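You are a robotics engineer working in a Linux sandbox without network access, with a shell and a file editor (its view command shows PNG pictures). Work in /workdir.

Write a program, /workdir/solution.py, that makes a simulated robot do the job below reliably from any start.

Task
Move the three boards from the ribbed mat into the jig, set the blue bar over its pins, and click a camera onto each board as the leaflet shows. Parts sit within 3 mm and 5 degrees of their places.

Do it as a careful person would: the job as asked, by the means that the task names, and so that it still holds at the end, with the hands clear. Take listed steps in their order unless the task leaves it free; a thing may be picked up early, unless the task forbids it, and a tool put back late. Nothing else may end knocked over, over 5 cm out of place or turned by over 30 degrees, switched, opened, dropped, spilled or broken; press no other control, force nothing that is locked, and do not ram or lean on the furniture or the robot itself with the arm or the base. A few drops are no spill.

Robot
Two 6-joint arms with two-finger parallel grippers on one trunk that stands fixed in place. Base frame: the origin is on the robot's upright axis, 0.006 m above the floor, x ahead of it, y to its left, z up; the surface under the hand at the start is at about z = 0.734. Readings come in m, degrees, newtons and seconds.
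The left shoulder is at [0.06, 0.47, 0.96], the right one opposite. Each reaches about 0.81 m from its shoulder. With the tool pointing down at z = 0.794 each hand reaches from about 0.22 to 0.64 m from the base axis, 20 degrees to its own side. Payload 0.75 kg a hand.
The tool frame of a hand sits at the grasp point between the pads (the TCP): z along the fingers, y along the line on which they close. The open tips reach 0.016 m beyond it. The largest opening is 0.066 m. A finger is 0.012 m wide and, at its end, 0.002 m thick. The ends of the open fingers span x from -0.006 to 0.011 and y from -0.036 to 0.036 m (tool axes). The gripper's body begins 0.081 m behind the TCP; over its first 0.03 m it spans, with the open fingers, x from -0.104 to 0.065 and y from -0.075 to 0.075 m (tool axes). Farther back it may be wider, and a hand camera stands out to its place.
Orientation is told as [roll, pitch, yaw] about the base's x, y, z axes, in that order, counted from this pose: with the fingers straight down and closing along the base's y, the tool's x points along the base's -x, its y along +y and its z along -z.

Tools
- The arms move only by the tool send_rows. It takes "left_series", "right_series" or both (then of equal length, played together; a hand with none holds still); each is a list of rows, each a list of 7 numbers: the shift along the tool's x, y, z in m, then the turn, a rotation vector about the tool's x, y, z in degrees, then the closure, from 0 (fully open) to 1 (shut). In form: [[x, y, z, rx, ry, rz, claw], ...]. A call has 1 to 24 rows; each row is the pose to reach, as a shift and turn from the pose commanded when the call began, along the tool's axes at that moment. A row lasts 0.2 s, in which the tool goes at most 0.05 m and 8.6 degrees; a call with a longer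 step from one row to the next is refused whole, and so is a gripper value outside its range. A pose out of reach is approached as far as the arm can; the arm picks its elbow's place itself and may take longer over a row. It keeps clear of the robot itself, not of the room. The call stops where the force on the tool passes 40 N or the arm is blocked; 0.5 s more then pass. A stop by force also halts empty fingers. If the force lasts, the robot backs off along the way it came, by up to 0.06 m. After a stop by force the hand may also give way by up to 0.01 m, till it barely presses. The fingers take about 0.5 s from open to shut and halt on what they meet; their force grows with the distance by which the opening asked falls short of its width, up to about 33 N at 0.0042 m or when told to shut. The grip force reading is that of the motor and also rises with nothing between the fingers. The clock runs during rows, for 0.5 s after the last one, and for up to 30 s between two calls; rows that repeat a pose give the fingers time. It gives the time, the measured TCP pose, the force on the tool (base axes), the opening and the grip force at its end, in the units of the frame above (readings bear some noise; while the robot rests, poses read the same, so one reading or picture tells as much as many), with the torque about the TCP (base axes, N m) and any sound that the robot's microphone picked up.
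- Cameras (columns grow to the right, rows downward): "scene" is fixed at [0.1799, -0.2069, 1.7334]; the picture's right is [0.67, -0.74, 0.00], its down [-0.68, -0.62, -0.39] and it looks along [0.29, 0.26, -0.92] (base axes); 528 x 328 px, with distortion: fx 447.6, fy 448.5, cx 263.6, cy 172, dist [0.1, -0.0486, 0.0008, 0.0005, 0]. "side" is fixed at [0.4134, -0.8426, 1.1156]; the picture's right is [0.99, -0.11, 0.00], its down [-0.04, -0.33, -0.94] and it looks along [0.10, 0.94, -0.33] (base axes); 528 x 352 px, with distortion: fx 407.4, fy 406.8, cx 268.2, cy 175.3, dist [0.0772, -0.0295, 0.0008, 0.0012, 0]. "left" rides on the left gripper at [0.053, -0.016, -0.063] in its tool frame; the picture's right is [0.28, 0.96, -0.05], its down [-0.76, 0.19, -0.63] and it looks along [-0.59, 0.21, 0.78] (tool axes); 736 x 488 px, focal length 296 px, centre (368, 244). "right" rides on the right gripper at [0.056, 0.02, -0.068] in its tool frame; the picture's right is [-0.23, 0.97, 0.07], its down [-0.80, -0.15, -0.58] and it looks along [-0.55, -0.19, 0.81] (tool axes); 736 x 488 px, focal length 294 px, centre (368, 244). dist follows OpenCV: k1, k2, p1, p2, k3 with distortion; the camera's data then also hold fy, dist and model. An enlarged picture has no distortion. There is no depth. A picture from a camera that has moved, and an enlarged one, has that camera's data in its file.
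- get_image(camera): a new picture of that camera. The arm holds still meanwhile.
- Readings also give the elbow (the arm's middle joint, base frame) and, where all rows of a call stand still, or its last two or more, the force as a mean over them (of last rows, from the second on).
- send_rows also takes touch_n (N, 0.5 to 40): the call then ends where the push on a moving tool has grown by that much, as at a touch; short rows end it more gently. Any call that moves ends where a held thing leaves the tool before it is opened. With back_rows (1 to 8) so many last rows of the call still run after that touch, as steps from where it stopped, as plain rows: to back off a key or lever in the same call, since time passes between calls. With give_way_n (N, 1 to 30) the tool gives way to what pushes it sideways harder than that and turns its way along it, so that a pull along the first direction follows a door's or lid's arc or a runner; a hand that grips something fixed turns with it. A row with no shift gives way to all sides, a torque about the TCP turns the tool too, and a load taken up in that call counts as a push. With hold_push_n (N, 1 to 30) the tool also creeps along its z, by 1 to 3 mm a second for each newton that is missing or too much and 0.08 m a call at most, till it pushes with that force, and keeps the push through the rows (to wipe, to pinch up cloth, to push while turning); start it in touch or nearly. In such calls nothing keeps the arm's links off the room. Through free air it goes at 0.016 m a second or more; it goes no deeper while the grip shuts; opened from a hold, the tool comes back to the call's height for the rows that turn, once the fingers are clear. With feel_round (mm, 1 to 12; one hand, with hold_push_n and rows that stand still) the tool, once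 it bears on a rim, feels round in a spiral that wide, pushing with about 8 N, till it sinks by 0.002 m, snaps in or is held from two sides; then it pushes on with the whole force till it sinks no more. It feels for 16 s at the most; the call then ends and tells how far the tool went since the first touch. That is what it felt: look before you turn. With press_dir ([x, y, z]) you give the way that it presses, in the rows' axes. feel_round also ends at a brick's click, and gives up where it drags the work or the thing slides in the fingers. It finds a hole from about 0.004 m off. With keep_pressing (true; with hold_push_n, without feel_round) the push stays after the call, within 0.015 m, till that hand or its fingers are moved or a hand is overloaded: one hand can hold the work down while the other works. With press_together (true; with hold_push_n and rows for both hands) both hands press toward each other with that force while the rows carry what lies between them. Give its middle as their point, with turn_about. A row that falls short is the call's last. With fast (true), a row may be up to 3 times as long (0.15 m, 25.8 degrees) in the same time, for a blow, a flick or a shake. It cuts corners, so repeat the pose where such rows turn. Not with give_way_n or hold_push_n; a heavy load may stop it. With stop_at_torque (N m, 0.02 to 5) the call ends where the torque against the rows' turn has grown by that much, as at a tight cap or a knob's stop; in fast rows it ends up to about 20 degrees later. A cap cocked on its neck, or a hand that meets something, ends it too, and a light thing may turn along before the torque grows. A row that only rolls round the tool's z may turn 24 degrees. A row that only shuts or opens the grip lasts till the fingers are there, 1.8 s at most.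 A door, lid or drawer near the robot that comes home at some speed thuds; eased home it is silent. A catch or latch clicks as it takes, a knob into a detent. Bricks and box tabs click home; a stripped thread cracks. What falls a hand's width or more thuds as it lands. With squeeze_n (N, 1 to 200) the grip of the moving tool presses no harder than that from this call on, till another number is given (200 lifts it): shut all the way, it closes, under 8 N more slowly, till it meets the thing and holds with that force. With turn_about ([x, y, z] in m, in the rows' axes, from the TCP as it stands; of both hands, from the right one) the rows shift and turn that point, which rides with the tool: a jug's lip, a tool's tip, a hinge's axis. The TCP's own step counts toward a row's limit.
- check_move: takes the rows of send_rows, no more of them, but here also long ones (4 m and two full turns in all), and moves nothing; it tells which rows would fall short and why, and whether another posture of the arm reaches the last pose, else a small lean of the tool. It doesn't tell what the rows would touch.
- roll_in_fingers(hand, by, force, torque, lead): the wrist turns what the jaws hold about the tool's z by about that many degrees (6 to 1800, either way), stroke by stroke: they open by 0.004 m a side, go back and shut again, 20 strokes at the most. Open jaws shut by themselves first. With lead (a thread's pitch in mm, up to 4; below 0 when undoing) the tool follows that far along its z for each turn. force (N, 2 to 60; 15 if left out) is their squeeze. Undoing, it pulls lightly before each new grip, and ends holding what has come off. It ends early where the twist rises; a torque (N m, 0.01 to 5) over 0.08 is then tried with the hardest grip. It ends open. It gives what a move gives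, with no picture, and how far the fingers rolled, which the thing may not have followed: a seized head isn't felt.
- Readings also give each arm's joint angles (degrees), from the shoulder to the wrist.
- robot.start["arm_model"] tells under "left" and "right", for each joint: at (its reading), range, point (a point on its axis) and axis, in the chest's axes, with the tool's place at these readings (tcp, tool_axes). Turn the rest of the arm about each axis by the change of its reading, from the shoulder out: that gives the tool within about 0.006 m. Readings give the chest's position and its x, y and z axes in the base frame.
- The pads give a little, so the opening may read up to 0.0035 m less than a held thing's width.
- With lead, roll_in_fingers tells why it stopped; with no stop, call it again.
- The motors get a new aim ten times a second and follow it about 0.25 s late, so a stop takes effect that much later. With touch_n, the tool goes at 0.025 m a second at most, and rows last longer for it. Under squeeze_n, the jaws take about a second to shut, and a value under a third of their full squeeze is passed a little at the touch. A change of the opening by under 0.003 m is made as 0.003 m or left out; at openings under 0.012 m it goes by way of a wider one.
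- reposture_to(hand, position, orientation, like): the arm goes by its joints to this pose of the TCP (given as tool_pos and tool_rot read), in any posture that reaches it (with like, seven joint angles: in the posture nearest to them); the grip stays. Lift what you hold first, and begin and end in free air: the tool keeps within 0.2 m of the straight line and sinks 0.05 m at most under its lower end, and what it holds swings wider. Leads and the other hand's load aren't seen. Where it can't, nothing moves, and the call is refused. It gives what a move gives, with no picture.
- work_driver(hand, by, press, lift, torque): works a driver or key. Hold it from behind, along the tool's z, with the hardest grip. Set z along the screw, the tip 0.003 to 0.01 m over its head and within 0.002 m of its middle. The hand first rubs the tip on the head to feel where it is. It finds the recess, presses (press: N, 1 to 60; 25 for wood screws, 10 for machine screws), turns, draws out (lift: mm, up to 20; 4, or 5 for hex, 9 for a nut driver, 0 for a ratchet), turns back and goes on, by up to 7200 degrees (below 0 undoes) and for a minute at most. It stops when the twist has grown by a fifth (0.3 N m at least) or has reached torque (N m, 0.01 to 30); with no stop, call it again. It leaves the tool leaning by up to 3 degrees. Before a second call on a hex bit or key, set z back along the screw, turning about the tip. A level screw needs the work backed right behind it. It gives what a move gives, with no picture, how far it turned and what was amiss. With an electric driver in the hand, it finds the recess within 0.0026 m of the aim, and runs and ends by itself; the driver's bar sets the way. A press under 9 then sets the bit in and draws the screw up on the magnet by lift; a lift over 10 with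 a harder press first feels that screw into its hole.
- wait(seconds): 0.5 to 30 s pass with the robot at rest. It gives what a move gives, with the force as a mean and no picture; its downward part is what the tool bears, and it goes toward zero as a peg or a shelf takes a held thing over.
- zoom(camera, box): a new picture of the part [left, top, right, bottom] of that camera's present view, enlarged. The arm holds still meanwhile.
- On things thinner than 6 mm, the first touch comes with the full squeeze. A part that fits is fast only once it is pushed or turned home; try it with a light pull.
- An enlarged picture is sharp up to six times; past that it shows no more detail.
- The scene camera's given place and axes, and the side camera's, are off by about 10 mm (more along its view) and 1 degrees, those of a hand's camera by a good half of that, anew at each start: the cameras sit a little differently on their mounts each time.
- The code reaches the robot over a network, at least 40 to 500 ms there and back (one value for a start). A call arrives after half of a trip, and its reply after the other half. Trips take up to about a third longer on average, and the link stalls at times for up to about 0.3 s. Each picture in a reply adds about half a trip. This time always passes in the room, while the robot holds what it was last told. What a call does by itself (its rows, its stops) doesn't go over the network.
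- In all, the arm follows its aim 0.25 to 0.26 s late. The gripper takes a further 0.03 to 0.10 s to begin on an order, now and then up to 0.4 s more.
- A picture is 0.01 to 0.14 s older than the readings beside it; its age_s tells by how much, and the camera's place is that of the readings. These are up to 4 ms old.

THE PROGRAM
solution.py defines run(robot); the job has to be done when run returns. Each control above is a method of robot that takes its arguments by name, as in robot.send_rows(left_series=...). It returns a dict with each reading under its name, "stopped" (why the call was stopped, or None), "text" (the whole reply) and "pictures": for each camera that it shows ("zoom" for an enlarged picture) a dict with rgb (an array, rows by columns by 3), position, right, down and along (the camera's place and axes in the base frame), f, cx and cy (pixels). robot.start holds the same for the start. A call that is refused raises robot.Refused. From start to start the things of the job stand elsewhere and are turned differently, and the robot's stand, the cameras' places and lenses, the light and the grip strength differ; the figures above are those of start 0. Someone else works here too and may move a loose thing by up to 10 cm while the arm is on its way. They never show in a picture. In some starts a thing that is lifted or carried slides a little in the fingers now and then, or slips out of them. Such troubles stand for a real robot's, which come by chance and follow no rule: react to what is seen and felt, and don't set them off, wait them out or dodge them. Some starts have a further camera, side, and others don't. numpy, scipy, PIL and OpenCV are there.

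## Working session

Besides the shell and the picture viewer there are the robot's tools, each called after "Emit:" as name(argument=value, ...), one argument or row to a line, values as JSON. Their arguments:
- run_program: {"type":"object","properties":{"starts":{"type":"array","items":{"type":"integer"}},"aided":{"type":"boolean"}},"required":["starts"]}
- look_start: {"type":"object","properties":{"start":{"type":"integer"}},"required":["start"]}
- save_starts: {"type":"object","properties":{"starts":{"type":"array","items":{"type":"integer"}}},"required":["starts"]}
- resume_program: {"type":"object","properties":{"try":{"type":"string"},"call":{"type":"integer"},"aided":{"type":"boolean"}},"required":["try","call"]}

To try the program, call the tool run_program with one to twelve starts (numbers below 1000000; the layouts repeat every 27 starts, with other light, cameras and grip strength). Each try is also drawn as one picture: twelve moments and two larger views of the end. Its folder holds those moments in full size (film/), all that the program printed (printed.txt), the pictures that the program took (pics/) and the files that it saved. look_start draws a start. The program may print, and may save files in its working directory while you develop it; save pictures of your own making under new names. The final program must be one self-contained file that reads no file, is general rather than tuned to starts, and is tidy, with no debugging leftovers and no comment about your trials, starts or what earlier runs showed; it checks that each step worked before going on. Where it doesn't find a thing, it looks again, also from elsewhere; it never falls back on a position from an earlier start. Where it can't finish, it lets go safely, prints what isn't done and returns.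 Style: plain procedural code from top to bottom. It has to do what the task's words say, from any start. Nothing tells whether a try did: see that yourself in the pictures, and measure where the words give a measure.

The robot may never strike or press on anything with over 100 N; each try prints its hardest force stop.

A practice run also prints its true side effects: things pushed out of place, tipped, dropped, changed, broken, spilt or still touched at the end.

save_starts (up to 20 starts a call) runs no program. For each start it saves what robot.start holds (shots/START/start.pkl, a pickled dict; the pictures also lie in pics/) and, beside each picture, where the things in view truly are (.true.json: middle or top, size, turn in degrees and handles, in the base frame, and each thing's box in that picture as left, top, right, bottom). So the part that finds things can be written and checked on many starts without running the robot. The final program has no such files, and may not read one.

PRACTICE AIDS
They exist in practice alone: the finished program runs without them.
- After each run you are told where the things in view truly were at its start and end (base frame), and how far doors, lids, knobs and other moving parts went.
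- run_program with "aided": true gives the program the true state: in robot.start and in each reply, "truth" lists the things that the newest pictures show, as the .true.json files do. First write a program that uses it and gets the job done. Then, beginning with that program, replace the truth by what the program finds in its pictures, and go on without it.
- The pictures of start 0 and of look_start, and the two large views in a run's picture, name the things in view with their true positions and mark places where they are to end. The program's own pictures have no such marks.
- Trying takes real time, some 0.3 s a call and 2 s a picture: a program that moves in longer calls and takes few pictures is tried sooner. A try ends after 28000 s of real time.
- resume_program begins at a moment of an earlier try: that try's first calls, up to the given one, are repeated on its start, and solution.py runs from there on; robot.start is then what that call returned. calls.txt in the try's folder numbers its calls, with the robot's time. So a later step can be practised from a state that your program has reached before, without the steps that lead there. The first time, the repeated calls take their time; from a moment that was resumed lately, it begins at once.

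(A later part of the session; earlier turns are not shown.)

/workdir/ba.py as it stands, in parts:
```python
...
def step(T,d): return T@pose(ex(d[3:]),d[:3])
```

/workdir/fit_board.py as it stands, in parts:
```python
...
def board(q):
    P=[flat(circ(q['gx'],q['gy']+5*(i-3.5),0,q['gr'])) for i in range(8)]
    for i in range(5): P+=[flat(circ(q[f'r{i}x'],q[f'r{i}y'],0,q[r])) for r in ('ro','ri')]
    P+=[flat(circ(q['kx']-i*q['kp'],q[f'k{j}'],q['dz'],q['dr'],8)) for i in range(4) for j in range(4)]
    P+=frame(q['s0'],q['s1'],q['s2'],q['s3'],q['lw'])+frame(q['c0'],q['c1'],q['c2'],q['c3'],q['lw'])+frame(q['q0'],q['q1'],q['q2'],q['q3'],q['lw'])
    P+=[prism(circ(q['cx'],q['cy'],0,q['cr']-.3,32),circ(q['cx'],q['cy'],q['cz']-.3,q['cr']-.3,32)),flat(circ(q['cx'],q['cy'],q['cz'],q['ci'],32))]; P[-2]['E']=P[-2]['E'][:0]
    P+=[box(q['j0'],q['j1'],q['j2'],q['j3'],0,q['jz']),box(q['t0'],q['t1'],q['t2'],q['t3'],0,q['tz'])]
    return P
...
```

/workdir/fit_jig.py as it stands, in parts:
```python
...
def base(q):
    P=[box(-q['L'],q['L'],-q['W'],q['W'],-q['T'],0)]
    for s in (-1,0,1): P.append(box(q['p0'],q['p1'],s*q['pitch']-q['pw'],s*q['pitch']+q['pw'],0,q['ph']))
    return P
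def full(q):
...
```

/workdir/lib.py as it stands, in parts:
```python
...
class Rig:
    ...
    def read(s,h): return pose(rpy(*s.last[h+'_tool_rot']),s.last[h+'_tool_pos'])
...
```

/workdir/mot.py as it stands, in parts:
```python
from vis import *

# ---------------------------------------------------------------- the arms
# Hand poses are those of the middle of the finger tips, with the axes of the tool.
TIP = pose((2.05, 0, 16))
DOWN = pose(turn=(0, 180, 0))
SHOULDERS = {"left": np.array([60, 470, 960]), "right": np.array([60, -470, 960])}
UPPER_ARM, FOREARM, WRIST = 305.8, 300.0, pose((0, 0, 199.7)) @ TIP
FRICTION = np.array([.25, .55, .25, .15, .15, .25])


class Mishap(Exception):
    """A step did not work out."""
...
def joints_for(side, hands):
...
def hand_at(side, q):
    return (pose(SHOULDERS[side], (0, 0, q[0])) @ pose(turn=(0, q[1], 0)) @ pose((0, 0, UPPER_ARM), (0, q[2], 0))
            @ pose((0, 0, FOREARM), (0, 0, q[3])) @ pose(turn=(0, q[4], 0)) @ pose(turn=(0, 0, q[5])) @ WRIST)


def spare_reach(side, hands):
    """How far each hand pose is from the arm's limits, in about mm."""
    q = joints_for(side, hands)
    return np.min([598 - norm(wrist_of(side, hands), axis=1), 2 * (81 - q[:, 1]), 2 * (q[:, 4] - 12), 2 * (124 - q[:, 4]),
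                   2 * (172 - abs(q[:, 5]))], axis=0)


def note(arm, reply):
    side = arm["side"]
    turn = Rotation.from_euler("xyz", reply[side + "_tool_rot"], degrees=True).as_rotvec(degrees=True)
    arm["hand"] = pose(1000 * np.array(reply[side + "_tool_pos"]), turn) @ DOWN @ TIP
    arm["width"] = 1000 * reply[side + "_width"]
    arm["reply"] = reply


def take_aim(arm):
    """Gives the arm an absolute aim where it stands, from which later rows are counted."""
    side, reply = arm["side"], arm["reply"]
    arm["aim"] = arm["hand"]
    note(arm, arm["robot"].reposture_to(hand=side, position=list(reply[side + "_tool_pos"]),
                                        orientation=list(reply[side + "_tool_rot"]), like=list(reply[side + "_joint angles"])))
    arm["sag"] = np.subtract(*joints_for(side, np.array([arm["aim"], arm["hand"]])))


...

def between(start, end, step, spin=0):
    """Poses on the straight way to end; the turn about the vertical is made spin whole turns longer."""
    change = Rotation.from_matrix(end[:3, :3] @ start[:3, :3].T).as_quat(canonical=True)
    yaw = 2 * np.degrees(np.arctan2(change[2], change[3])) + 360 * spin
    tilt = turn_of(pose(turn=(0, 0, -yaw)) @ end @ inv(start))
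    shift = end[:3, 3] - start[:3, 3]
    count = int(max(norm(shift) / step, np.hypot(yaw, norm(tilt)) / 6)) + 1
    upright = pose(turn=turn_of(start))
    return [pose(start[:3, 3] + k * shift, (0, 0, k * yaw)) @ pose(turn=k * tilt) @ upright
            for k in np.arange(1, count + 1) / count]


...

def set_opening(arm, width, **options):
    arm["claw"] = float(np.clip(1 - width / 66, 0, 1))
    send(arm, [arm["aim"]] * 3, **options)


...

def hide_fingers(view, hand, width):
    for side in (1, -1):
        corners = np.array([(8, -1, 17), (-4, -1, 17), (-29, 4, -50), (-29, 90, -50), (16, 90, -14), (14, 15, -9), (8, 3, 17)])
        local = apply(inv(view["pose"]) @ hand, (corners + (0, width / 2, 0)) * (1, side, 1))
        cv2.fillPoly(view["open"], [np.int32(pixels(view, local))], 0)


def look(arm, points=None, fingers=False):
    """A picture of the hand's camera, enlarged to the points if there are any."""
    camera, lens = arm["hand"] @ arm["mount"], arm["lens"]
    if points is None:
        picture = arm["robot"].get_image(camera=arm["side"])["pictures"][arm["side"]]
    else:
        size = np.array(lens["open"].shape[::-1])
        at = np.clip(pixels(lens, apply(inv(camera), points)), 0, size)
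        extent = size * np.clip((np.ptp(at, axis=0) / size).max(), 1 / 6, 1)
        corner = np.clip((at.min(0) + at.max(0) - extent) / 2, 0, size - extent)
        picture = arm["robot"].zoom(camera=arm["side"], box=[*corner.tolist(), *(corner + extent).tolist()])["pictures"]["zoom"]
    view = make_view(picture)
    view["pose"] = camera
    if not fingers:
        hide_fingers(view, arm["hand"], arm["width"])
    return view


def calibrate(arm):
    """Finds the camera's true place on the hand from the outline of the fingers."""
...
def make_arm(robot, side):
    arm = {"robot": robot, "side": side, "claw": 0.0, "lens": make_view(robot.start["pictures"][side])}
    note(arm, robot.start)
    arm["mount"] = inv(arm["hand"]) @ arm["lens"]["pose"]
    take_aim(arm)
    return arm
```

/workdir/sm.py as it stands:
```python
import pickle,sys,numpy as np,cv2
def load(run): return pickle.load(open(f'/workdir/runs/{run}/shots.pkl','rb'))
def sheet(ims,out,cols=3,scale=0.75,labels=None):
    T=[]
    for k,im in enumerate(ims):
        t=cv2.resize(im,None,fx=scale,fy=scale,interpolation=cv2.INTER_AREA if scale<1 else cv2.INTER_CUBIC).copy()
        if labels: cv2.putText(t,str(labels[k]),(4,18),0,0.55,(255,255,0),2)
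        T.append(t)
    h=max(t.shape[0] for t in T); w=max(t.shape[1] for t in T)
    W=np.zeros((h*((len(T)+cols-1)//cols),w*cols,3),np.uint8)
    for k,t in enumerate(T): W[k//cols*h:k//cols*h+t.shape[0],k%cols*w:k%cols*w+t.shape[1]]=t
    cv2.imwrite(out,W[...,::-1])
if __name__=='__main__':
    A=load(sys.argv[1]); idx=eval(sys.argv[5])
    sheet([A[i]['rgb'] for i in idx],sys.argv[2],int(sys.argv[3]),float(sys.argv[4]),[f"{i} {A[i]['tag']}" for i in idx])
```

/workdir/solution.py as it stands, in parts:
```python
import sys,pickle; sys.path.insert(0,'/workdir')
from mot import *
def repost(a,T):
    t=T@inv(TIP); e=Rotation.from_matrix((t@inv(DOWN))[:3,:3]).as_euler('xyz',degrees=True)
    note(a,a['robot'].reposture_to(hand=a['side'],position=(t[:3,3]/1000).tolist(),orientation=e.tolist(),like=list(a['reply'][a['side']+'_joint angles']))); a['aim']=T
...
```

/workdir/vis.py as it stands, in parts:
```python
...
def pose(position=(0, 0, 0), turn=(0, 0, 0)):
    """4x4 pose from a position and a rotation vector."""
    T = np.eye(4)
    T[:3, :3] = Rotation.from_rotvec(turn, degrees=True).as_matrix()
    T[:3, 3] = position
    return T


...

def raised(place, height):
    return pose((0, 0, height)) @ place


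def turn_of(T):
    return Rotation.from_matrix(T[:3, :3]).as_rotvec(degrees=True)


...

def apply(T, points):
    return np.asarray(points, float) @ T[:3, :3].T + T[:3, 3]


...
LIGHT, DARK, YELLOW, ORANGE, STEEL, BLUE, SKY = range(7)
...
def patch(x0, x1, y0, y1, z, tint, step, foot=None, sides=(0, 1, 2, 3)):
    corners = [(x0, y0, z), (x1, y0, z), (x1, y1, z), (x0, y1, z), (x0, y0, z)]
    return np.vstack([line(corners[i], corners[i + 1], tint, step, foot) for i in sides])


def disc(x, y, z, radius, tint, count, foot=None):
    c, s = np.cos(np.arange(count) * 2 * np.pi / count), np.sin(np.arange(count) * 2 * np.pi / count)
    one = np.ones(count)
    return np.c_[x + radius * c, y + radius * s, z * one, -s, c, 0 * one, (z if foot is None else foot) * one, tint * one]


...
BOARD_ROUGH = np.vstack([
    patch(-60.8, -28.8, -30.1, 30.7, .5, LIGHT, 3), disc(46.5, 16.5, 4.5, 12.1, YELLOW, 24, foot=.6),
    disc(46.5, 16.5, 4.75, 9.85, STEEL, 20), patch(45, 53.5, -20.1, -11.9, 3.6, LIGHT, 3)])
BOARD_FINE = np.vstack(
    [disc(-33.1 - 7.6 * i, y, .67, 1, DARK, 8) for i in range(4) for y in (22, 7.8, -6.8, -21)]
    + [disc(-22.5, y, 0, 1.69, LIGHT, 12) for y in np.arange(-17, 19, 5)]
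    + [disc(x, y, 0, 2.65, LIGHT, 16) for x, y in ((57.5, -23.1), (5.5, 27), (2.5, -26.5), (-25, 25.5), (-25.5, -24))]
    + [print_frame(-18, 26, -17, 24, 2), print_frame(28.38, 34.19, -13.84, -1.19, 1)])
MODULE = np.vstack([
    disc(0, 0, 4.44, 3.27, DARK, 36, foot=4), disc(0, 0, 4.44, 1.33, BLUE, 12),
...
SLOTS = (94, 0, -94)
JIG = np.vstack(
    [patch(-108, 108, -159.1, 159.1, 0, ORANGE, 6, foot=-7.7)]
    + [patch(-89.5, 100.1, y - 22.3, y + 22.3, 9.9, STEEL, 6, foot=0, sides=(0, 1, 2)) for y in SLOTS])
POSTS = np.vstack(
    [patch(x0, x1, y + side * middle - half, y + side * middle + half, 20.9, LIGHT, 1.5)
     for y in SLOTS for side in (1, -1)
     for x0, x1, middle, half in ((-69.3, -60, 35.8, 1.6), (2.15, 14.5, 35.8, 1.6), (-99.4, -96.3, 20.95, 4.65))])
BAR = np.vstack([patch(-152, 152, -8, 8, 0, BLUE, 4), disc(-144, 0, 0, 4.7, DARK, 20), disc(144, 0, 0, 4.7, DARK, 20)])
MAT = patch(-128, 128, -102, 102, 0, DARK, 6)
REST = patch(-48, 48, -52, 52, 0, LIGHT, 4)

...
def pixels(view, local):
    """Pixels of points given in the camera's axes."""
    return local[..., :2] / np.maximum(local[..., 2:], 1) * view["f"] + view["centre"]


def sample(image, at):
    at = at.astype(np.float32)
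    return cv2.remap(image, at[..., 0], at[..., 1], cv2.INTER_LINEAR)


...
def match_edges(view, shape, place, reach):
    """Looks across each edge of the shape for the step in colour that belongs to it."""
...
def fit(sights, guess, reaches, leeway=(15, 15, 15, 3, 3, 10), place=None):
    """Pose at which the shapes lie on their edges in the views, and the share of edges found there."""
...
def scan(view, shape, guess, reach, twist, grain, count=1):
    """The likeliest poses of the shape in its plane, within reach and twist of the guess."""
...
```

View /workdir/v/a.png

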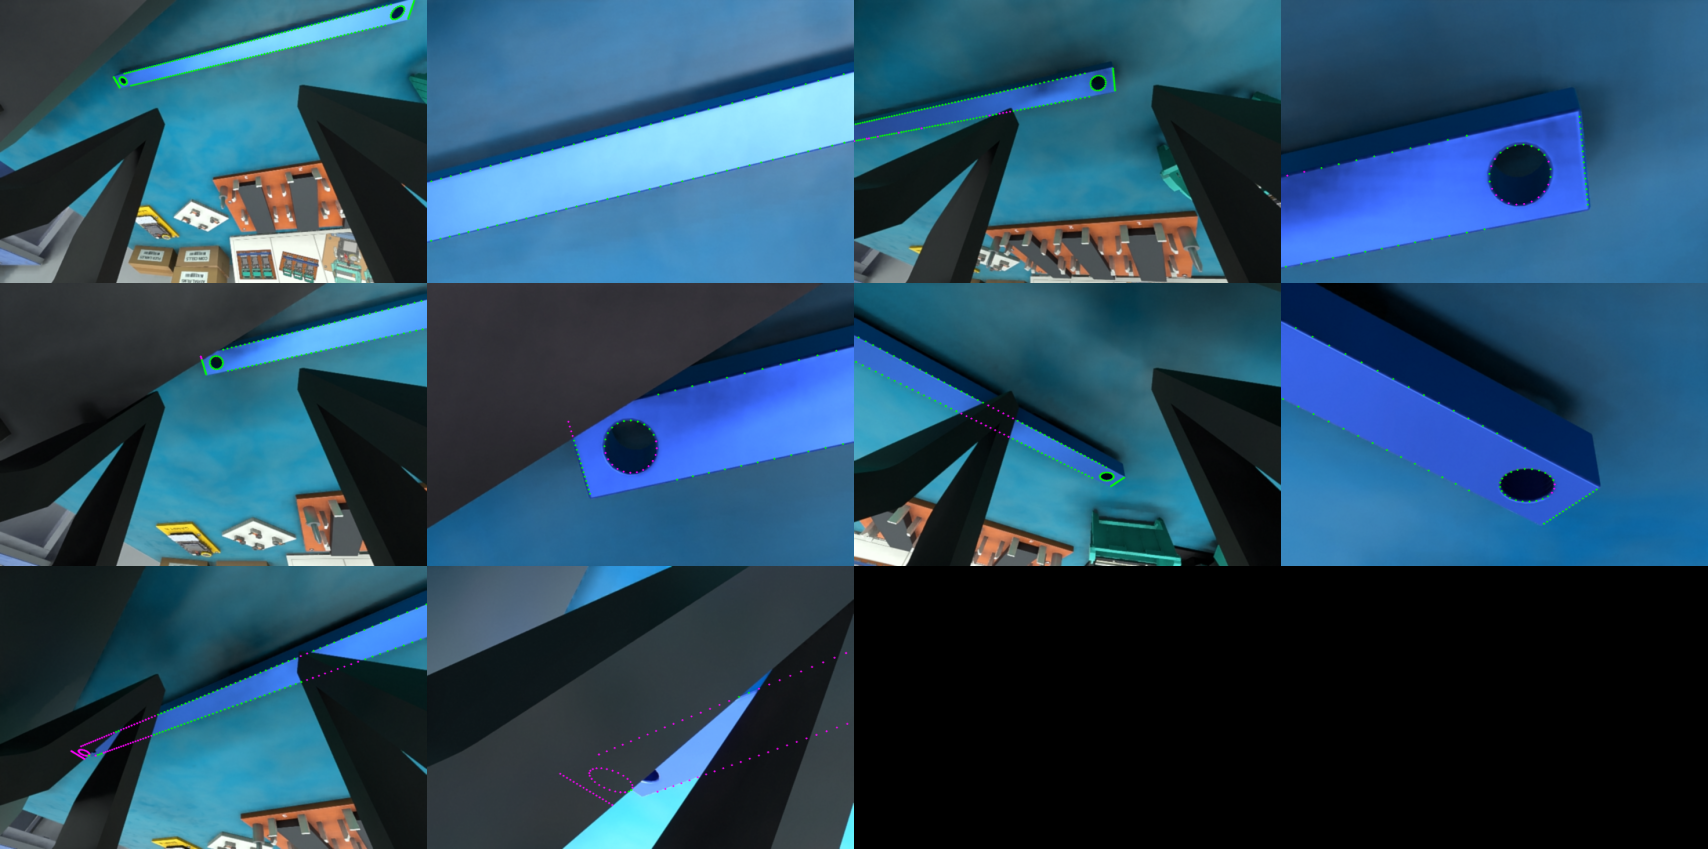

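```bash
cd /workdir && python - <<'EOF'
s=open('vis.py').read()
a=s.index('BAR = np.vstack'); b=s.index('REST = patch')
s=s[:a]+'''BAR = np.vstack([patch(-150, 150, -7.85, 7.85, 0, SKY, 3, sides=(0, 2)), patch(-155, 155, -7.85, 7.85, 0, SKY, 1, sides=(1, 3)),
                 disc(-145.1, 0, 0, 4.82, DARK, 28), disc(145.1, 0, 0, 4.82, DARK, 28)])
'''+s[b:]
open('vis.py','w').write(s)

s=open('mot.py').read()
s=s.replace("FRICTION = np.array([.25, .55, .25, .15, .15, .25])\n","")
a=s.index('def take_aim(arm):'); b=s.index('def between(')
s=s[:a]+'''def give(q):
    """How far the joints sag under the arm's weight, and how far friction holds them back."""
    out = UPPER_ARM * np.sin(np.radians(q[1])) + FOREARM * np.sin(np.radians(q[1] + q[2]))
    return np.array([0, out / 380, .5, 0, .1, 0]), np.array([.25, out / 640, .48, .05, .1, .2])


def joints_now(arm):
    return joints_for(arm["side"], arm["hand"][None])[0]


def take_aim(arm):
    """Gives the arm an absolute aim where it stands, from which later rows are counted."""
    side, reply = arm["side"], arm["reply"]
    arm["aim"], arm["trim"] = arm["hand"], np.zeros(6)
    note(arm, arm["robot"].reposture_to(hand=side, position=list(reply[side + "_tool_pos"]),
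                                        orientation=list(reply[side + "_tool_rot"]), like=list(reply[side + "_joint angles"])))


def send(arm, aims, **options):
    for first in range(0, len(aims), 24):
        steps = [TIP @ inv(arm["aim"]) @ aim @ inv(TIP) for aim in aims[first:first + 24]]
        rows = [[*(step[:3, 3] / 1000).tolist(), *turn_of(step).tolist(), arm["claw"]] for step in steps]
        note(arm, arm["robot"].send_rows(**{arm["side"] + "_series": rows}, **options))
        arm["aim"] = aims[first:first + 24][-1]
        arm["heard"] += arm["reply"]["text"]
        if arm["reply"]["stopped"]:
            arm["aim"] = None
            raise Mishap(f"the {arm['side']} arm was stopped: {arm['reply']['stopped']}")


def drive(arm, angles, step, free=True):
    """Leads the joints through the angles, aiming each ahead by its sag and its friction; in free air it learns the rest."""
    side, start = arm["side"], joints_now(arm)
    ways = np.clip(np.diff([start, *angles], axis=0) * len(angles) / 0.03, -1, 1)
    aims = [arm["aim"]]
    for q, way in zip(angles, ways):
        sag, friction = give(q)
        aims += between(aims[-1], hand_at(side, q + arm["trim"] - sag + friction * way), step)
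    send(arm, aims[1:] + aims[-1:] * 3)
    if free:
        reached = joints_now(arm)
        lead = angles[-1] + friction * ways[-1] - reached
        moved = abs(reached - start) > 0.12
        arm["trim"] += np.clip(lead - np.where(moved, friction * ways[-1], np.clip(lead, -friction, friction)), -1, 1)


def glide(arm, goal):
    drive(arm, joints_for(arm["side"], np.array(between(arm["hand"], goal, 8))), 12)


def nudge(arm, goal, free=True):
    """A short exact move: the sticky swing and elbow joints rest, so the hand may tilt a little."""
    side, q, moving = arm["side"], joints_now(arm), [1, 3, 4, 5]
    start = q.copy()
    for _ in range(3):
        hands = [hand_at(side, angles) for angles in (q, *(q + 0.1 * np.eye(6)[moving]))]
        misses = np.array([[*(goal - hand)[:3, 3], turn_of(goal @ inv(hand))[2]] for hand in hands])
        q[moving] += 0.1 * np.linalg.solve((misses[0] - misses[1:]).T, misses[0])
    if q[1] > start[1] - 0.1:
        q[1] = max(q[1], start[1] + 0.03)
    drive(arm, [q], 1, free)


'''+s[b:]
a=s.index('def raised(place'); b=s.index('def set_opening(')
s=s[:a]+s[b:]
s=s.replace('''def hide_fingers(view, hand, width):
    for side in (1, -1):
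        corners = np.array([(8, -1, 17), (-4, -1, 17), (-29, 4, -50), (-29, 90, -50), (16, 90, -14), (14, 15, -9), (8, 3, 17)])
        local = apply(inv(view["pose"]) @ hand, (corners + (0, width / 2, 0)) * (1, side, 1))
        cv2.fillPoly(view["open"], [np.int32(pixels(view, local))], 0)
''','''def hide(view, points):
    """Leaves out the part of the view that a body with these corners covers."""
    outline = cv2.convexHull(np.int32(pixels(view, apply(inv(view["pose"]), points))))
    cv2.fillConvexPoly(view["open"], outline, 0)


def finger_corners(width, side, depths):
    return np.array([(x, side * (width / 2 + y), -d) for d in depths
                     for x in (5.3 + .2 * d, -5.3 - .353 * d) for y in (.096 * d - .3, 1.9 + .45 * d)])
''')
s=s.replace('''    if not fingers:
        hide_fingers(view, arm["hand"], arm["width"])
''','''    for side in () if fingers else (1, -1):
        hide(view, apply(arm["hand"], finger_corners(arm["width"], side, (-.3, 70))))
''')
s=s.replace('"claw": 0.0,','"claw": 0.0, "heard": "",')
open('mot.py','w').write(s)
EOF
sed -n 45,175p mot.py
```

```text
    arm["width"] = 1000 * reply[side + "_width"]
    arm["reply"] = reply


def give(q):
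    """How far the joints sag under the arm's weight, and how far friction holds them back."""
    out = UPPER_ARM * np.sin(np.radians(q[1])) + FOREARM * np.sin(np.radians(q[1] + q[2]))
    return np.array([0, out / 380, .5, 0, .1, 0]), np.array([.25, out / 640, .48, .05, .1, .2])


def joints_now(arm):
    return joints_for(arm["side"], arm["hand"][None])[0]


def take_aim(arm):
    """Gives the arm an absolute aim where it stands, from which later rows are counted."""
    side, reply = arm["side"], arm["reply"]
    arm["aim"], arm["trim"] = arm["hand"], np.zeros(6)
    note(arm, arm["robot"].reposture_to(hand=side, position=list(reply[side + "_tool_pos"]),
                                        orientation=list(reply[side + "_tool_rot"]), like=list(reply[side + "_joint angles"])))


def send(arm, aims, **options):
    for first in range(0, len(aims), 24):
        steps = [TIP @ inv(arm["aim"]) @ aim @ inv(TIP) for aim in aims[first:first + 24]]
        rows = [[*(step[:3, 3] / 1000).tolist(), *turn_of(step).tolist(), arm["claw"]] for step in steps]
        note(arm, arm["robot"].send_rows(**{arm["side"] + "_series": rows}, **options))
        arm["aim"] = aims[first:first + 24][-1]
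        arm["heard"] += arm["reply"]["text"]
        if arm["reply"]["stopped"]:
            arm["aim"] = None
            raise Mishap(f"the {arm['side']} arm was stopped: {arm['reply']['stopped']}")


def drive(arm, angles, step, free=True):
    """Leads the joints through the angles, aiming each ahead by its sag and its friction; in free air it learns the rest."""
    side, start = arm["side"], joints_now(arm)
    ways = np.clip(np.diff([start, *angles], axis=0) * len(angles) / 0.03, -1, 1)
    aims = [arm["aim"]]
    for q, way in zip(angles, ways):
        sag, friction = give(q)
        aims += between(aims[-1], hand_at(side, q + arm["trim"] - sag + friction * way), step)
    send(arm, aims[1:] + aims[-1:] * 3)
    if free:
        reached = joints_now(arm)
        lead = angles[-1] + friction * ways[-1] - reached
        moved = abs(reached - start) > 0.12
        arm["trim"] += np.clip(lead - np.where(moved, friction * ways[-1], np.clip(lead, -friction, friction)), -1, 1)


def glide(arm, goal):
    drive(arm, joints_for(arm["side"], np.array(between(arm["hand"], goal, 8))), 12)


def nudge(arm, goal, free=True):
    """A short exact move: the sticky swing and elbow joints rest, so the hand may tilt a little."""
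    side, q, moving = arm["side"], joints_now(arm), [1, 3, 4, 5]
    start = q.copy()
    for _ in range(3):
        hands = [hand_at(side, angles) for angles in (q, *(q + 0.1 * np.eye(6)[moving]))]
        misses = np.array([[*(goal - hand)[:3, 3], turn_of(goal @ inv(hand))[2]] for hand in hands])
        q[moving] += 0.1 * np.linalg.solve((misses[0] - misses[1:]).T, misses[0])
    if q[1] > start[1] - 0.1:
        q[1] = max(q[1], start[1] + 0.03)
    drive(arm, [q], 1, free)


def between(start, end, step, spin=0):
    """Poses on the straight way to end; the turn about the vertical is made spin whole turns longer."""
    change = Rotation.from_matrix(end[:3, :3] @ start[:3, :3].T).as_quat(canonical=True)
    yaw = 2 * np.degrees(np.arctan2(change[2], change[3])) + 360 * spin
    tilt = turn_of(pose(turn=(0, 0, -yaw)) @ end @ inv(start))
    shift = end[:3, 3] - start[:3, 3]
    count = int(max(norm(shift) / step, np.hypot(yaw, norm(tilt)) / 6)) + 1
    upright = pose(turn=turn_of(start))
    return [pose(start[:3, 3] + k * shift, (0, 0, k * yaw)) @ pose(turn=k * tilt) @ upright
            for k in np.arange(1, count + 1) / count]


def set_opening(arm, width, **options):
    arm["claw"] = float(np.clip(1 - width / 66, 0, 1))
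    send(arm, [arm["aim"]] * 3, **options)


# ---------------------------------------------------------------- the hand cameras


def hide(view, points):
    """Leaves out the part of the view that a body with these corners covers."""
    outline = cv2.convexHull(np.int32(pixels(view, apply(inv(view["pose"]), points))))
    cv2.fillConvexPoly(view["open"], outline, 0)


def finger_corners(width, side, depths):
    return np.array([(x, side * (width / 2 + y), -d) for d in depths
                     for x in (5.3 + .2 * d, -5.3 - .353 * d) for y in (.096 * d - .3, 1.9 + .45 * d)])


def look(arm, points=None, fingers=False):
    """A picture of the hand's camera, enlarged to the points if there are any."""
    camera, lens = arm["hand"] @ arm["mount"], arm["lens"]
    if points is None:
        picture = arm["robot"].get_image(camera=arm["side"])["pictures"][arm["side"]]
    else:
        size = np.array(lens["open"].shape[::-1])
        at = np.clip(pixels(lens, apply(inv(camera), points)), 0, size)
        extent = size * np.clip((np.ptp(at, axis=0) / size).max(), 1 / 6, 1)
        corner = np.clip((at.min(0) + at.max(0) - extent) / 2, 0, size - extent)
        picture = arm["robot"].zoom(camera=arm["side"], box=[*corner.tolist(), *(corner + extent).tolist()])["pictures"]["zoom"]
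    view = make_view(picture)
    view["pose"] = camera
    for side in () if fingers else (1, -1):
        hide(view, apply(arm["hand"], finger_corners(arm["width"], side, (-.3, 70))))
    return view


def calibrate(arm):
    """Finds the camera's true place on the hand from the outline of the fingers."""
    given = arm["hand"] @ inv(TIP)
    shape = fingers_shape(arm["width"])
    wide = look(arm, fingers=True)
    tool, _ = fit([(wide, shape)], given, (12, 10, 8, 6, 4, 3, 2, 1), (4, 4, 4, .3, .3, .3))
    close = look(arm, apply(tool, shape[shape[:, 2] > 0, :3]), fingers=True)
    tool, share = fit([(wide, shape), (close, shape)], given, (1, .6, .4, .3), (4, 4, 4, .3, .3, .3), tool)
    if share < 0.6:
        raise Mishap(f"the {arm['side']} fingers were not made out")
    arm["mount"] = inv(tool @ TIP) @ wide["pose"]
    return share


def make_arm(robot, side):
```

```bash
cd /workdir && python - <<'EOF'
s=open('mot.py').read()
s=s.replace('            arm["aim"] = None\n','            arm["aim"] = arm["hand"]\n')
s=s.replace('moved = abs(reached - start) > 0.12','moved = (reached - start) * ways[-1] > 0.12')
s=s.replace('''    arm["mount"] = inv(tool @ TIP) @ wide["pose"]
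    return share
''','''    arm["mount"] = inv(tool @ TIP) @ wide["pose"]
''')
open('mot.py','w').write(s)
s=open('vis.py').read()
s=s.replace('''def apply(T, points):
    return np.asarray(points, float) @ T[:3, :3].T + T[:3, 3]''','''def apply(T, points):
    return np.asarray(points, float) @ np.swapaxes(T[..., :3, :3], -1, -2) + T[..., :3, 3].reshape(T.shape[:-2] + (1,) * (T.ndim > 2) + (3,))''')
s=s.replace('''def apply(T, points):
    return np.asarray(points, float) @ np.swapaxes(T[..., :3, :3], -1, -2) + T[..., :3, 3].reshape(T.shape[:-2] + (1,) * (T.ndim > 2) + (3,))''','''def apply(T, points):
    return np.asarray(points, float) @ T[:3, :3].T + T[:3, 3]''')
s=s.replace('MODULE = np','MODULE_EDGES = np').replace('\nJIG = np','\nJIG_EDGES = np').replace('\nPOSTS = np','\nPOST_EDGES = np').replace('\nBAR = np','\nBAR_EDGES = np').replace('\nREST = patch','\nREST_EDGES = patch')
open('vis.py','w').write(s)
EOF
cat > job.py <<'EOF'
from mot import *

# ---------------------------------------------------------------- the things of the job
# Boxes are x0, x1, y0, y1, z0, z1 in the thing's own frame. A grip is the hand's pose in that frame.


def make_grips(point, leans, rolls=(0,), best_lean=0, flip_cost=0.0):
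    """Grips across the thing's y axis, with the camera on either side, and how awkward each is."""
    choices = [(lean, roll, flip) for lean in leans for roll in rolls for flip in (0, 1)]
    return {"grips": np.array([pose(point, (roll, 0, 0)) @ pose(turn=(0, -lean, 0)) @ pose(turn=(0, 0, 180 * flip)) @ DOWN
                               for lean, roll, flip in choices]),
            "awkward": np.array([((lean - best_lean) / 30) ** 2 + (roll / 5) ** 2 + flip_cost * flip for lean, roll, flip in choices])}


BOARD = {"name": "board", "stages": [(BOARD_ROUGH, 1.5), (BOARD_FINE, .3)], "top": 20,
         "boxes": [(-62, 61, -31, 31, -5.5, 4), (61, 132, -41, 41, -20, 35)], "foot": 5.5,
         "width": 61, "opening": 66, "squeeze": 200, "lead": 15, **make_grips((15, 0, -2.5), range(-20, 36, 5), flip_cost=1)}
BAR = {"name": "bar", "stages": [(BAR_EDGES, 2), (BAR_EDGES, .6)], "top": 17, "boxes": [(-155, 155, -8, 8, -17, 0)], "foot": 17,
       "width": 16, "opening": 36, "squeeze": 200, "lead": 28, **make_grips((0, 0, -8), range(-35, 36, 5))}
CAMERA = {"name": "camera", "stages": [(MODULE_EDGES, .5), (MODULE_EDGES, .2)], "top": 16,
          "boxes": [(-17.4, -13.5, -8.1, 3.1, -.3, .9), (-13.5, -4, -3.1, 3.1, -.3, .4), (-4.2, 4.2, -4.2, 4.2, -.3, 4.5)], "foot": .3,
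          "width": 8.3, "opening": 22, "squeeze": 14, "lead": 6,
          **make_grips((0, 0, 2), range(-20, 46, 5), (-8, -4, 0, 4, 8), best_lean=15, flip_cost=1)}
JIG = {"name": "jig", "stages": [(JIG_EDGES, 3), (np.vstack([JIG_EDGES, POST_EDGES]), .6)], "top": 8,
       "boxes": [(-108, 108, -160, 160, -8, 21), (-88, -71, 136, 154, 0, 45), (-88, -71, -154, -136, 0, 45)]}
REST = {"name": "module rest", "stages": [(REST_EDGES, 2), (REST_EDGES, .7)], "top": 10, "boxes": [(-48, 48, -52, 52, -10, 5)]}
IN_SLOT = [pose((-31.5, y, 15.5)) for y in SLOTS]
ON_PINS = [pose((-79.5, 0, 34), (0, 0, turn)) for turn in (90, -90)]
ON_BOARD = pose((46.77, -5.02, 1.35))
PLATFORM = (np.eye(4), (-500, 135, -800, 800, 0, 833))
BEHIND_JIG = (160, 600, -900, 900, 0, 300)
TRAVEL_HEIGHT = 100


def corners_of(box):
    return np.array([(x, y, z) for x in box[:2] for y in box[2:4] for z in box[4:]])


def offset_between(a, b):
    """Distance and angle between two poses."""
    return norm((a - b)[:3, 3]), norm(turn_of(inv(a) @ b))


# ---------------------------------------------------------------- looking


def sight(arm, thing, reach, twist, covers=(), leeway=None):
    """Looks closely for the thing near its last known place; gives its pose and how well it was made out."""
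    edges = thing["kind"]["stages"][-1][0][:, :3]
    view = look(arm, apply(thing["place"], np.vstack([edges + (x, y, 0) for x in (-reach, reach) for y in (-reach, reach)])))
    for cover in covers:
        for box in cover["kind"]["boxes"]:
            hide(view, apply(cover["place"], corners_of(box)))
    slack = min(reach / 3, 10)
    return home_in(view, thing["kind"]["stages"], thing["place"], reach, twist, leeway or (reach, reach, slack, 2, 2, twist))


def locate(arm, thing, reach, twist=4, covers=()):
    place, share = sight(arm, thing, reach, twist, covers)
    if share < 0.4:
        raise Mishap(f"the {thing['kind']['name']} was not seen where it was expected")
    thing["place"] = place


def candidates(cell, arm, view, kind, centre, reach, count):
    """Things of the kind in the view that are not known yet, each checked in an enlarged picture."""
    shape, grain = kind["stages"][0]
    found = []
    for guess in scan(view, shape, centre, reach, 180, grain * (1 + (reach > 150) / 2), count):
        place, share = fit([(view, shape)], guess, grain * np.array([4, 3, 2, 1.4, 1]), (15, 15, 8, 2, 2, 10))
        known = [thing for thing in cell["things"] + found if thing["kind"] is kind]
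        if share > 0.6 and all(offset_between(thing["place"], place)[0] > kind.get("width", 0) for thing in known):
            place, share = sight(arm, {"kind": kind, "place": place}, 5 * grain, 5)
            if share > 0.55 and not on_sample_card(view, place):
                found.append({"kind": kind, "place": place})
    return found


def on_sample_card(view, place):
    beside = pixels(view, apply(inv(view["pose"]) @ place, [[(0, 36, -5), (0, -36, -5), (-70, 0, -5)]]))
    red, green, blue = sample(view["rgb"], beside)[0].T
    return np.sum((green > 1.6 * blue) & (red > green) & (red < 1.4 * green)) >= 2


VIEWPOINTS = [("left", 430, 200), ("left", 430, 80), ("left", 290, 100), ("right", 430, -80), ("right", 290, -120), ("right", 430, -280),
              ("left", 330, 330), ("left", 520, 330), ("right", 330, -380), ("right", 520, -380)]


def things_of(cell, kind):
    return [thing for thing in cell["things"] if thing["kind"] is kind]


def survey(cell, wanted):
    """Looks over the bench from one viewpoint after another till the wanted number of each kind is known."""
    for side, x, y in VIEWPOINTS:
        missing = [(kind, count) for kind, count in wanted if len(things_of(cell, kind)) < count]
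        if not missing:
            return
        arm = use(cell, side)
        set_opening(arm, 66)
        travel(cell, arm, pose((x, y, 1020), (0, -8, 0)) @ DOWN)
        view = look(arm)
        for kind, count in missing:
            found = candidates(cell, arm, view, kind, pose((x + 50, y, cell["bench"] + kind["top"])), 300, 2 * count)
            cell["things"] += found[:count - len(things_of(cell, kind))]
    for kind, count in wanted:
        if len(things_of(cell, kind)) < count:
            raise Mishap(f"a {kind['name']} was not found")


def survey_rest(cell):
    """Finds the camera modules that lie on the rest."""
    rest = things_of(cell, REST)[0]
    arm = use(cell, "right")
    set_opening(arm, 66)
    travel(cell, arm, pose(rest["place"][:3, 3] + (10, 0, 150), (0, -8, 0)) @ DOWN)
    locate(arm, rest, 40, 10)
    view = look(arm, apply(rest["place"], corners_of(REST["boxes"][0])))
    cell["things"] += candidates(cell, arm, view, CAMERA, rest["place"] @ pose((0, 0, 5)), 55, 6)


# ---------------------------------------------------------------- planning


def obstacles(cell, but=None):
    return cell["fixed"] + [(thing["place"], box) for thing in cell["things"] if thing is not but for box in thing["kind"]["boxes"]]


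def clearance(places, points, blocks):
    """For each of the places, how near the points that ride on it come to any block."""
    room = np.full(len(places), 100.0)
    for frame, (x0, x1, y0, y1, _, top) in blocks:
        relative = inv(frame) @ places
        x, y, z = np.swapaxes(relative[:, :3, :3] @ points.T + relative[:, :3, 3:], 0, 1)
        room = np.minimum(room, np.max([x0 - x, x - x1, y0 - y, y - y1, z - top], axis=0).min(1))
    return room


def hand_points(opening):
    body = [(x, y, -97) for x in (-106, -50, 0, 63) for y in (-75, 0, 75)] + [(66, y, -75) for y in (-25, 25)]
    return np.vstack([body] + [finger_corners(opening, side, (25, 45, 70)) for side in (1, -1)])


def outline_points(kind):
    return np.array([(x, y, box[4]) for box in kind["boxes"] for x in np.linspace(*box[:2], 7) for y in np.linspace(*box[2:4], 3)])


def backed_off(hands, height):
    """Hand poses that much higher: the first 30 mm straight up, the rest back along the fingers."""
    hands = np.array(hands)
    slant = np.maximum(np.asarray(height) - 30, 0)[..., None]
    hands[..., :3, 3] += slant * hands[..., :3, 2] / hands[..., 2:3, 2]
    hands[..., 2, 3] += np.minimum(height, 30)
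    return hands


def aloft(cell, hands):
    return backed_off(hands, np.maximum(cell["bench"] + TRAVEL_HEIGHT - hands[..., 2, 3], 0))


def strain(cell, side, thing, hands):
    """Grows as the hand poses near the arm's limits or other things."""
    reach = np.minimum(spare_reach(side, hands), spare_reach(side, aloft(cell, hands)))
    room = clearance(hands, hand_points(thing["kind"]["opening"]), obstacles(cell, thing))
    return np.exp(np.minimum((15 - reach) / 7, 20)) + np.exp(np.minimum((8 - room) / 4, 20))


def free_spots(cell, thing):
    """Places on the bare bench for the thing, and how cramped each is."""
    kind = thing["kind"]
    spots = np.array([pose((x, y, cell["bench"] + kind["foot"]), (0, 0, yaw))
                      for x in range(190, 520, 30) for y in range(-300, 301, 30) for yaw in range(0, 360, 20)])
    room = clearance(spots, outline_points(kind) - (0, 0, 500), obstacles(cell, thing)[:-1] if False else [
        block for block in obstacles(cell, thing) if block is not cell["floor"]])
    return spots[room > 15], np.exp((30 - room[room > 15]) / 8)


def plan(cell, thing, goals):
    """Cost, arm, grip and goal of the best way to move the thing; the goal is a free spot if it has to be taken anew there."""
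    grips, awkward = thing["kind"]["grips"], thing["kind"]["awkward"]
    takes = sorted((cost, side, i) for side in SHOULDERS
                   for i, cost in enumerate(awkward + strain(cell, side, thing, thing["place"] @ grips)))
    puts = sorted((cost, side, i, k) for side in SHOULDERS for k, goal in enumerate(goals)
                  for i, cost in enumerate(awkward + strain(cell, side, thing, goal @ grips)))
    take_cost = {(side, i): cost for cost, side, i in takes}
    cost, side, i, k = min((cost + take_cost[side, i], side, i, k) for cost, side, i, k in puts)
    best = {"cost": cost, "side": side, "grip": grips[i], "goal": k}
    relay_cost = 6 + 6 * thing.get("relays", 0)
    if cost > takes[0][0] + puts[0][0] + relay_cost:
        spots, cramped = free_spots(cell, thing)
        onward = np.min([cost + strain(cell, side, thing, spots @ grips[i]) for cost, side, i, _ in puts[:8]], axis=0)
        for cost, side, i in takes[:8]:
            total = relay_cost + cost + strain(cell, side, thing, spots @ grips[i]) + cramped + onward
            if total.min(initial=np.inf) < best["cost"]:
                best = {"cost": total.min(), "side": side, "grip": grips[i], "spot": spots[total.argmin()]}
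    return best


# ---------------------------------------------------------------- moving about


def travel(cell, arm, goal, load=()):
    """Takes the hand to the goal at travel height, turning it round in the open if need be."""
    side = arm["side"]
    if arm["hand"][2, 3] < cell["bench"] + TRAVEL_HEIGHT - 15:
        withdraw(cell, arm)
    start, routes = arm["hand"], []
    for spin in (0, 1, -1):
        routes.append(direct := between(start, goal, 30, spin))
        for skip in (0, len(direct) // 4):
            turning = np.array(direct[skip:len(direct) - skip])
            turning[:, :2, 3] = 390, 0.6 * SHOULDERS[side][1]
            routes.append([*between(start, turning[0], 30), *turning[1:], *between(turning[-1], goal, 30)])
    points = np.vstack([hand_points(arm["width"]), *load])

    def merit(route):
        hands = np.array([start, *route])
        jump = abs(np.diff(joints_for(side, hands), axis=0)).max()
        return min(10, spare_reach(side, hands[1:]).min(), clearance(hands[1:], points, cell["fixed"]).min(), 40 - jump) - len(route) / 20

    drive(arm, joints_for(side, np.array(max(routes, key=merit))), 45)


def withdraw(cell, arm):
    start = arm["hand"]
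    heights = np.linspace(0, max(cell["bench"] + TRAVEL_HEIGHT - start[2, 3], 30), 16)[1:]
    drive(arm, joints_for(arm["side"], np.array([backed_off(start, height) for height in heights])), 12)


def park(cell, arm):
    place = pose((300, 1.1 * SHOULDERS[arm["side"]][1], 950)) @ DOWN
    if offset_between(arm["hand"], place)[0] > 30:
        travel(cell, arm, place)


def use(cell, side):
    """The arm of that side, with the other one out of its way."""
    park(cell, cell["arms"]["left" if side == "right" else "right"])
    return cell["arms"][side]


def lower(arm, distance, step):
    """Lowers the hand till it bears on something; tells whether it does."""
    start = arm["hand"]
    while start[2, 3] - arm["hand"][2, 3] < distance:
        height = arm["hand"][2, 3]
        nudge(arm, raised(start, height - start[2, 3] - step), free=False)
        if height - arm["hand"][2, 3] < step / 2:
            return True
    return False


# ---------------------------------------------------------------- handling


def pick(cell, arm, thing, grip):
    kind = thing["kind"]
    set_opening(arm, kind["opening"])
    travel(cell, arm, aloft(cell, thing["place"] @ grip))
    locate(arm, thing, 30, 10)
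    for height, reach in ((35, 8), (14, 4)):
        glide(arm, backed_off(thing["place"] @ grip, height))
        locate(arm, thing, reach)
    nudge(arm, raised(thing["place"] @ grip, 8))
    locate(arm, thing, 2, 2)
    for _ in range(3):
        nudge(arm, thing["place"] @ grip)
        if offset_between(arm["hand"], thing["place"] @ grip)[0] < 0.8:
            break
    set_opening(arm, 0, squeeze_n=kind["squeeze"])
    thing["grip"] = inv(thing["place"]) @ arm["hand"]
    withdraw(cell, arm)
    check_hold(arm, thing, 5)


def check_hold(arm, thing, reach):
    """Measures how the thing sits in the fingers."""
    if abs(arm["width"] - thing["kind"]["width"] + 1) > 3.5:
        raise Mishap(f"the {thing['kind']['name']} is not in the fingers")
    thing["place"] = arm["hand"] @ inv(thing["grip"])
    locate(arm, thing, reach)
    thing["grip"] = inv(thing["place"]) @ arm["hand"]


def carry(cell, arm, thing, goal):
    travel(cell, arm, aloft(cell, goal @ thing["grip"]), [apply(inv(thing["grip"]), outline_points(thing["kind"]))])
    check_hold(arm, thing, 5)


def let_go(cell, arm, thing):
    thing["place"] = arm["hand"] @ inv(thing.pop("grip"))
    set_opening(arm, min(thing["kind"]["width"] + 5, 66))
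    withdraw(cell, arm)


def set_down(cell, arm, thing, spot):
    carry(cell, arm, thing, spot)
    glide(arm, backed_off(spot @ thing["grip"], 20))
    if not lower(arm, 45, 4):
        raise Mishap("the bench was not felt")
    let_go(cell, arm, thing)


def set_in(cell, arm, thing, base, seat):
    """Puts the held thing on its seat on the base, guided by the hand's camera."""
    lead = thing["kind"]["lead"]
    covers = [other for other in cell["things"] if other is not base and "grips" in other["kind"]]
    carry(cell, arm, thing, base["place"] @ seat)
    locate(arm, base, 30, 8, covers)
    for height, reach in ((lead + 20, 8), (lead + 4, 4)):
        glide(arm, backed_off(base["place"] @ seat @ thing["grip"], height))
        check_hold(arm, thing, 2)
        locate(arm, base, reach, 3, covers)
    for height in (lead + 2, lead + 1, lead, lead):
        nudge(arm, raised(base["place"] @ seat @ thing["grip"], height))
        check_hold(arm, thing, 2)
        locate(arm, base, 2, 2, covers)
        if norm((inv(base["place"] @ seat) @ thing["place"])[:2, 3]) < 0.6:
            break
    nudge(arm, base["place"] @ seat @ thing["grip"], free=False)
    lower(arm, 12, 4)
    check_hold(arm, thing, 3)
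    print("set in", (inv(base["place"] @ seat) @ thing["place"])[:3, 3], turn_of(inv(base["place"] @ seat) @ thing["place"]))
    let_go(cell, arm, thing)
    set_opening(arm, 66)
    locate(arm, thing, 8)
    locate(arm, base, 8, 3, covers)
    print("check", (inv(base["place"] @ seat) @ thing["place"])[:3, 3], turn_of(inv(base["place"] @ seat) @ thing["place"]))


def bring(cell, things, base, seats):
    """Brings the handiest of the things to its seat on the base, by way of the bench if no one grip suits both ends."""
    while True:
        ways = [(plan(cell, thing, [base["place"] @ seat for seat in seats]), thing) for thing in things]
        way, thing = min(ways, key=lambda pair: pair[0]["cost"])
        things = [thing]
        print(thing["kind"]["name"], thing["place"][:3, 3], {k: v for k, v in way.items() if k not in ("grip", "spot")}, way["grip"][:3, 2], way["grip"][0, 0], way.get("spot", np.eye(4))[:3, 3])
        arm = use(cell, way["side"])
        pick(cell, arm, thing, way["grip"])
        if "spot" not in way:
            set_in(cell, arm, thing, base, seats[way["goal"]])
            thing["done"] = True
            return thing
        set_down(cell, arm, thing, way["spot"])
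        thing["relays"] = thing.get("relays", 0) + 1


def set_up(robot):
    cell = {"arms": {side: make_arm(robot, side) for side in SHOULDERS}, "things": [], "bench": 740.0, "fixed": [PLATFORM]}
    for arm in cell["arms"].values():
        park(cell, arm)
        calibrate(arm)
    survey(cell, [(BOARD, 3), (JIG, 1), (BAR, 1), (REST, 1)])
    jig = things_of(cell, JIG)[0]
    cell["bench"] = np.mean([thing["place"][2, 3] - thing["kind"]["top"] for thing in cell["things"]])
    cell["floor"] = (np.eye(4), (-2000, 2000, -2000, 2000, 0, cell["bench"]))
    cell["fixed"] += [cell["floor"], (jig["place"], BEHIND_JIG)]
    cell["fixed"] += [(board["place"], (-85, 155, -65, 65, -20, -6)) for board in things_of(cell, BOARD)]
    return cell


def run(robot):
    cell = set_up(robot)
    jig = things_of(cell, JIG)[0]
    boards = []
    for seat in IN_SLOT:
        boards.append(bring(cell, [board for board in things_of(cell, BOARD) if "done" not in board], jig, [seat]))
    bring(cell, things_of(cell, BAR), jig, ON_PINS)
    survey_rest(cell)
    print([(t["kind"]["name"], t["place"][:3, 3]) for t in cell["things"]])
EOF
cat > dev.py <<'EOF'


# ======== development hooks
import sys as _sys, pickle as _pickle, os as _os, traceback as _tb, time as _time
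np.set_printoptions(suppress=True, precision=1, linewidth=200)
_n = [0]; _calls = [0]; _os.makedirs('ov', exist_ok=True)
_home_in = home_in
def _name(stages):
    return next((k['name'] for k in (BOARD, BAR, CAMERA, JIG, REST) if k['stages'] is stages), 'x')
def _draw(view, shape, place, reach):
    im = np.clip(view['rgb'], 0, 255).astype(np.uint8); im[view['open'] == 0] = im[view['open'] == 0] // 2 + np.uint8((40, 0, 0))
    pts, edge, across, found = match_edges(view, shape, place, reach)
    if len(pts):
        at = pixels(view, apply(inv(view['pose']) @ place, pts)); good = found & (abs(((at - edge) * across).sum(1)) < 1.3)
        for (x, y), g in zip(at, good): cv2.circle(im, (int(round(x * 8)), int(round(y * 8))), 10, (0, 255, 0) if g else (255, 0, 255), -1, 16, 3)
    return im
def home_in(view, stages, guess, reach, twist, leeway):
    place, share = _home_in(view, stages, guess, reach, twist, leeway); _n[0] += 1; d = inv(guess) @ place
    f = _sys._getframe(); names = []
    while f: names.append(f.f_code.co_name); f = f.f_back
    who = '<'.join([x for x in names[1:5] if x not in ('sight', 'locate', 'run', '_run', 'bring')][:2])
    _log(f"  #{_n[0]} c{_calls[0]} {_name(stages)} {who} r{reach} q{share:.2f} d{d[:3, 3]} {turn_of(d)}")
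    cv2.imwrite(f'ov/{_n[0]}.jpg', _draw(view, stages[-1][0], place, stages[-1][1])[..., ::-1])
    _pickle.dump((dict(view, rgb=cv2.imencode('.png', np.clip(view['rgb'] + .5, 0, 255).astype(np.uint8))[1], open=cv2.imencode('.png', view['open'])[1]), _name(stages), guess, reach, twist, leeway, place, share), open(f'ov/{_n[0]}.pkl', 'wb'))
    return place, share
def _log(*a):
    with open('log.txt', 'a') as f: _print(*a, file=f)
_print = print
def print(*a):
    _log(*a)
    if isinstance(a[0], str) and a[0][:1].isupper(): _print(*a)
_nudge = nudge
def nudge(arm, goal, free=True):
    d = (goal - arm['hand'])[:3, 3]; _nudge(arm, goal, free)
    _log(f"    nudge c{_calls[0]} {d} miss {(arm['hand'] - goal)[:3, 3]} spare {spare_reach(arm['side'], arm['hand'][None])} F{arm['reply'][arm['side'] + '_contact_force']} w{arm['width']:.1f}")
class _Robot:
    def __init__(s, r): s.r = r; s.start = r.start
    def __getattr__(s, k):
        def call(**kw):
            _calls[0] += 1; rep = getattr(s.r, k)(**kw)
            extra = [l for l in rep['text'].split('\n') if any(w in l.lower() for w in ('sound', 'heard', 'click', 'thud'))]
            if extra or rep.get('stopped'): _log('    !!', _calls[0], extra, rep.get('stopped'))
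            return rep
        return call
_run = run
def run(robot):
    t = _time.time()
    try: _run(_Robot(robot))
    except Exception: _log(_tb.format_exc()); _print(_tb.format_exc()[-300:])
    _print('real', round(_time.time() - t), 'cpu', round(_time.process_time()))
EOF
cat > build.py <<'EOF'
import sys,re
src=open('vis.py').read()+'\n\n'+open('mot.py').read().replace('from vis import *\n\n','')+'\n\n'+open('job.py').read().replace('from mot import *\n\n','')
for extra in sys.argv[1:]: src+=open(extra).read()
open('solution.py','w').write(src); compile(src,'solution.py','exec'); print(len(src.split('\n')),'lines')
EOF
cat > ov.py <<'EOF'
import sys,cv2,glob
from sm import sheet
run=sorted(glob.glob(f'runs/*{sys.argv[1]}'))[-1]; idx=list(eval(sys.argv[2])); cols=int(sys.argv[3]) if len(sys.argv)>3 else 4
sheet([cv2.imread(f'{run}/ov/{i}.jpg')[...,::-1] for i in idx],'v/a.png',cols,min(1,1600/736/cols),idx)
EOF
sed -i 's/obstacles(cell, thing)\[:-1\] if False else \[/[/' job.py; python build.py dev.py
```

```text
837 lines
```

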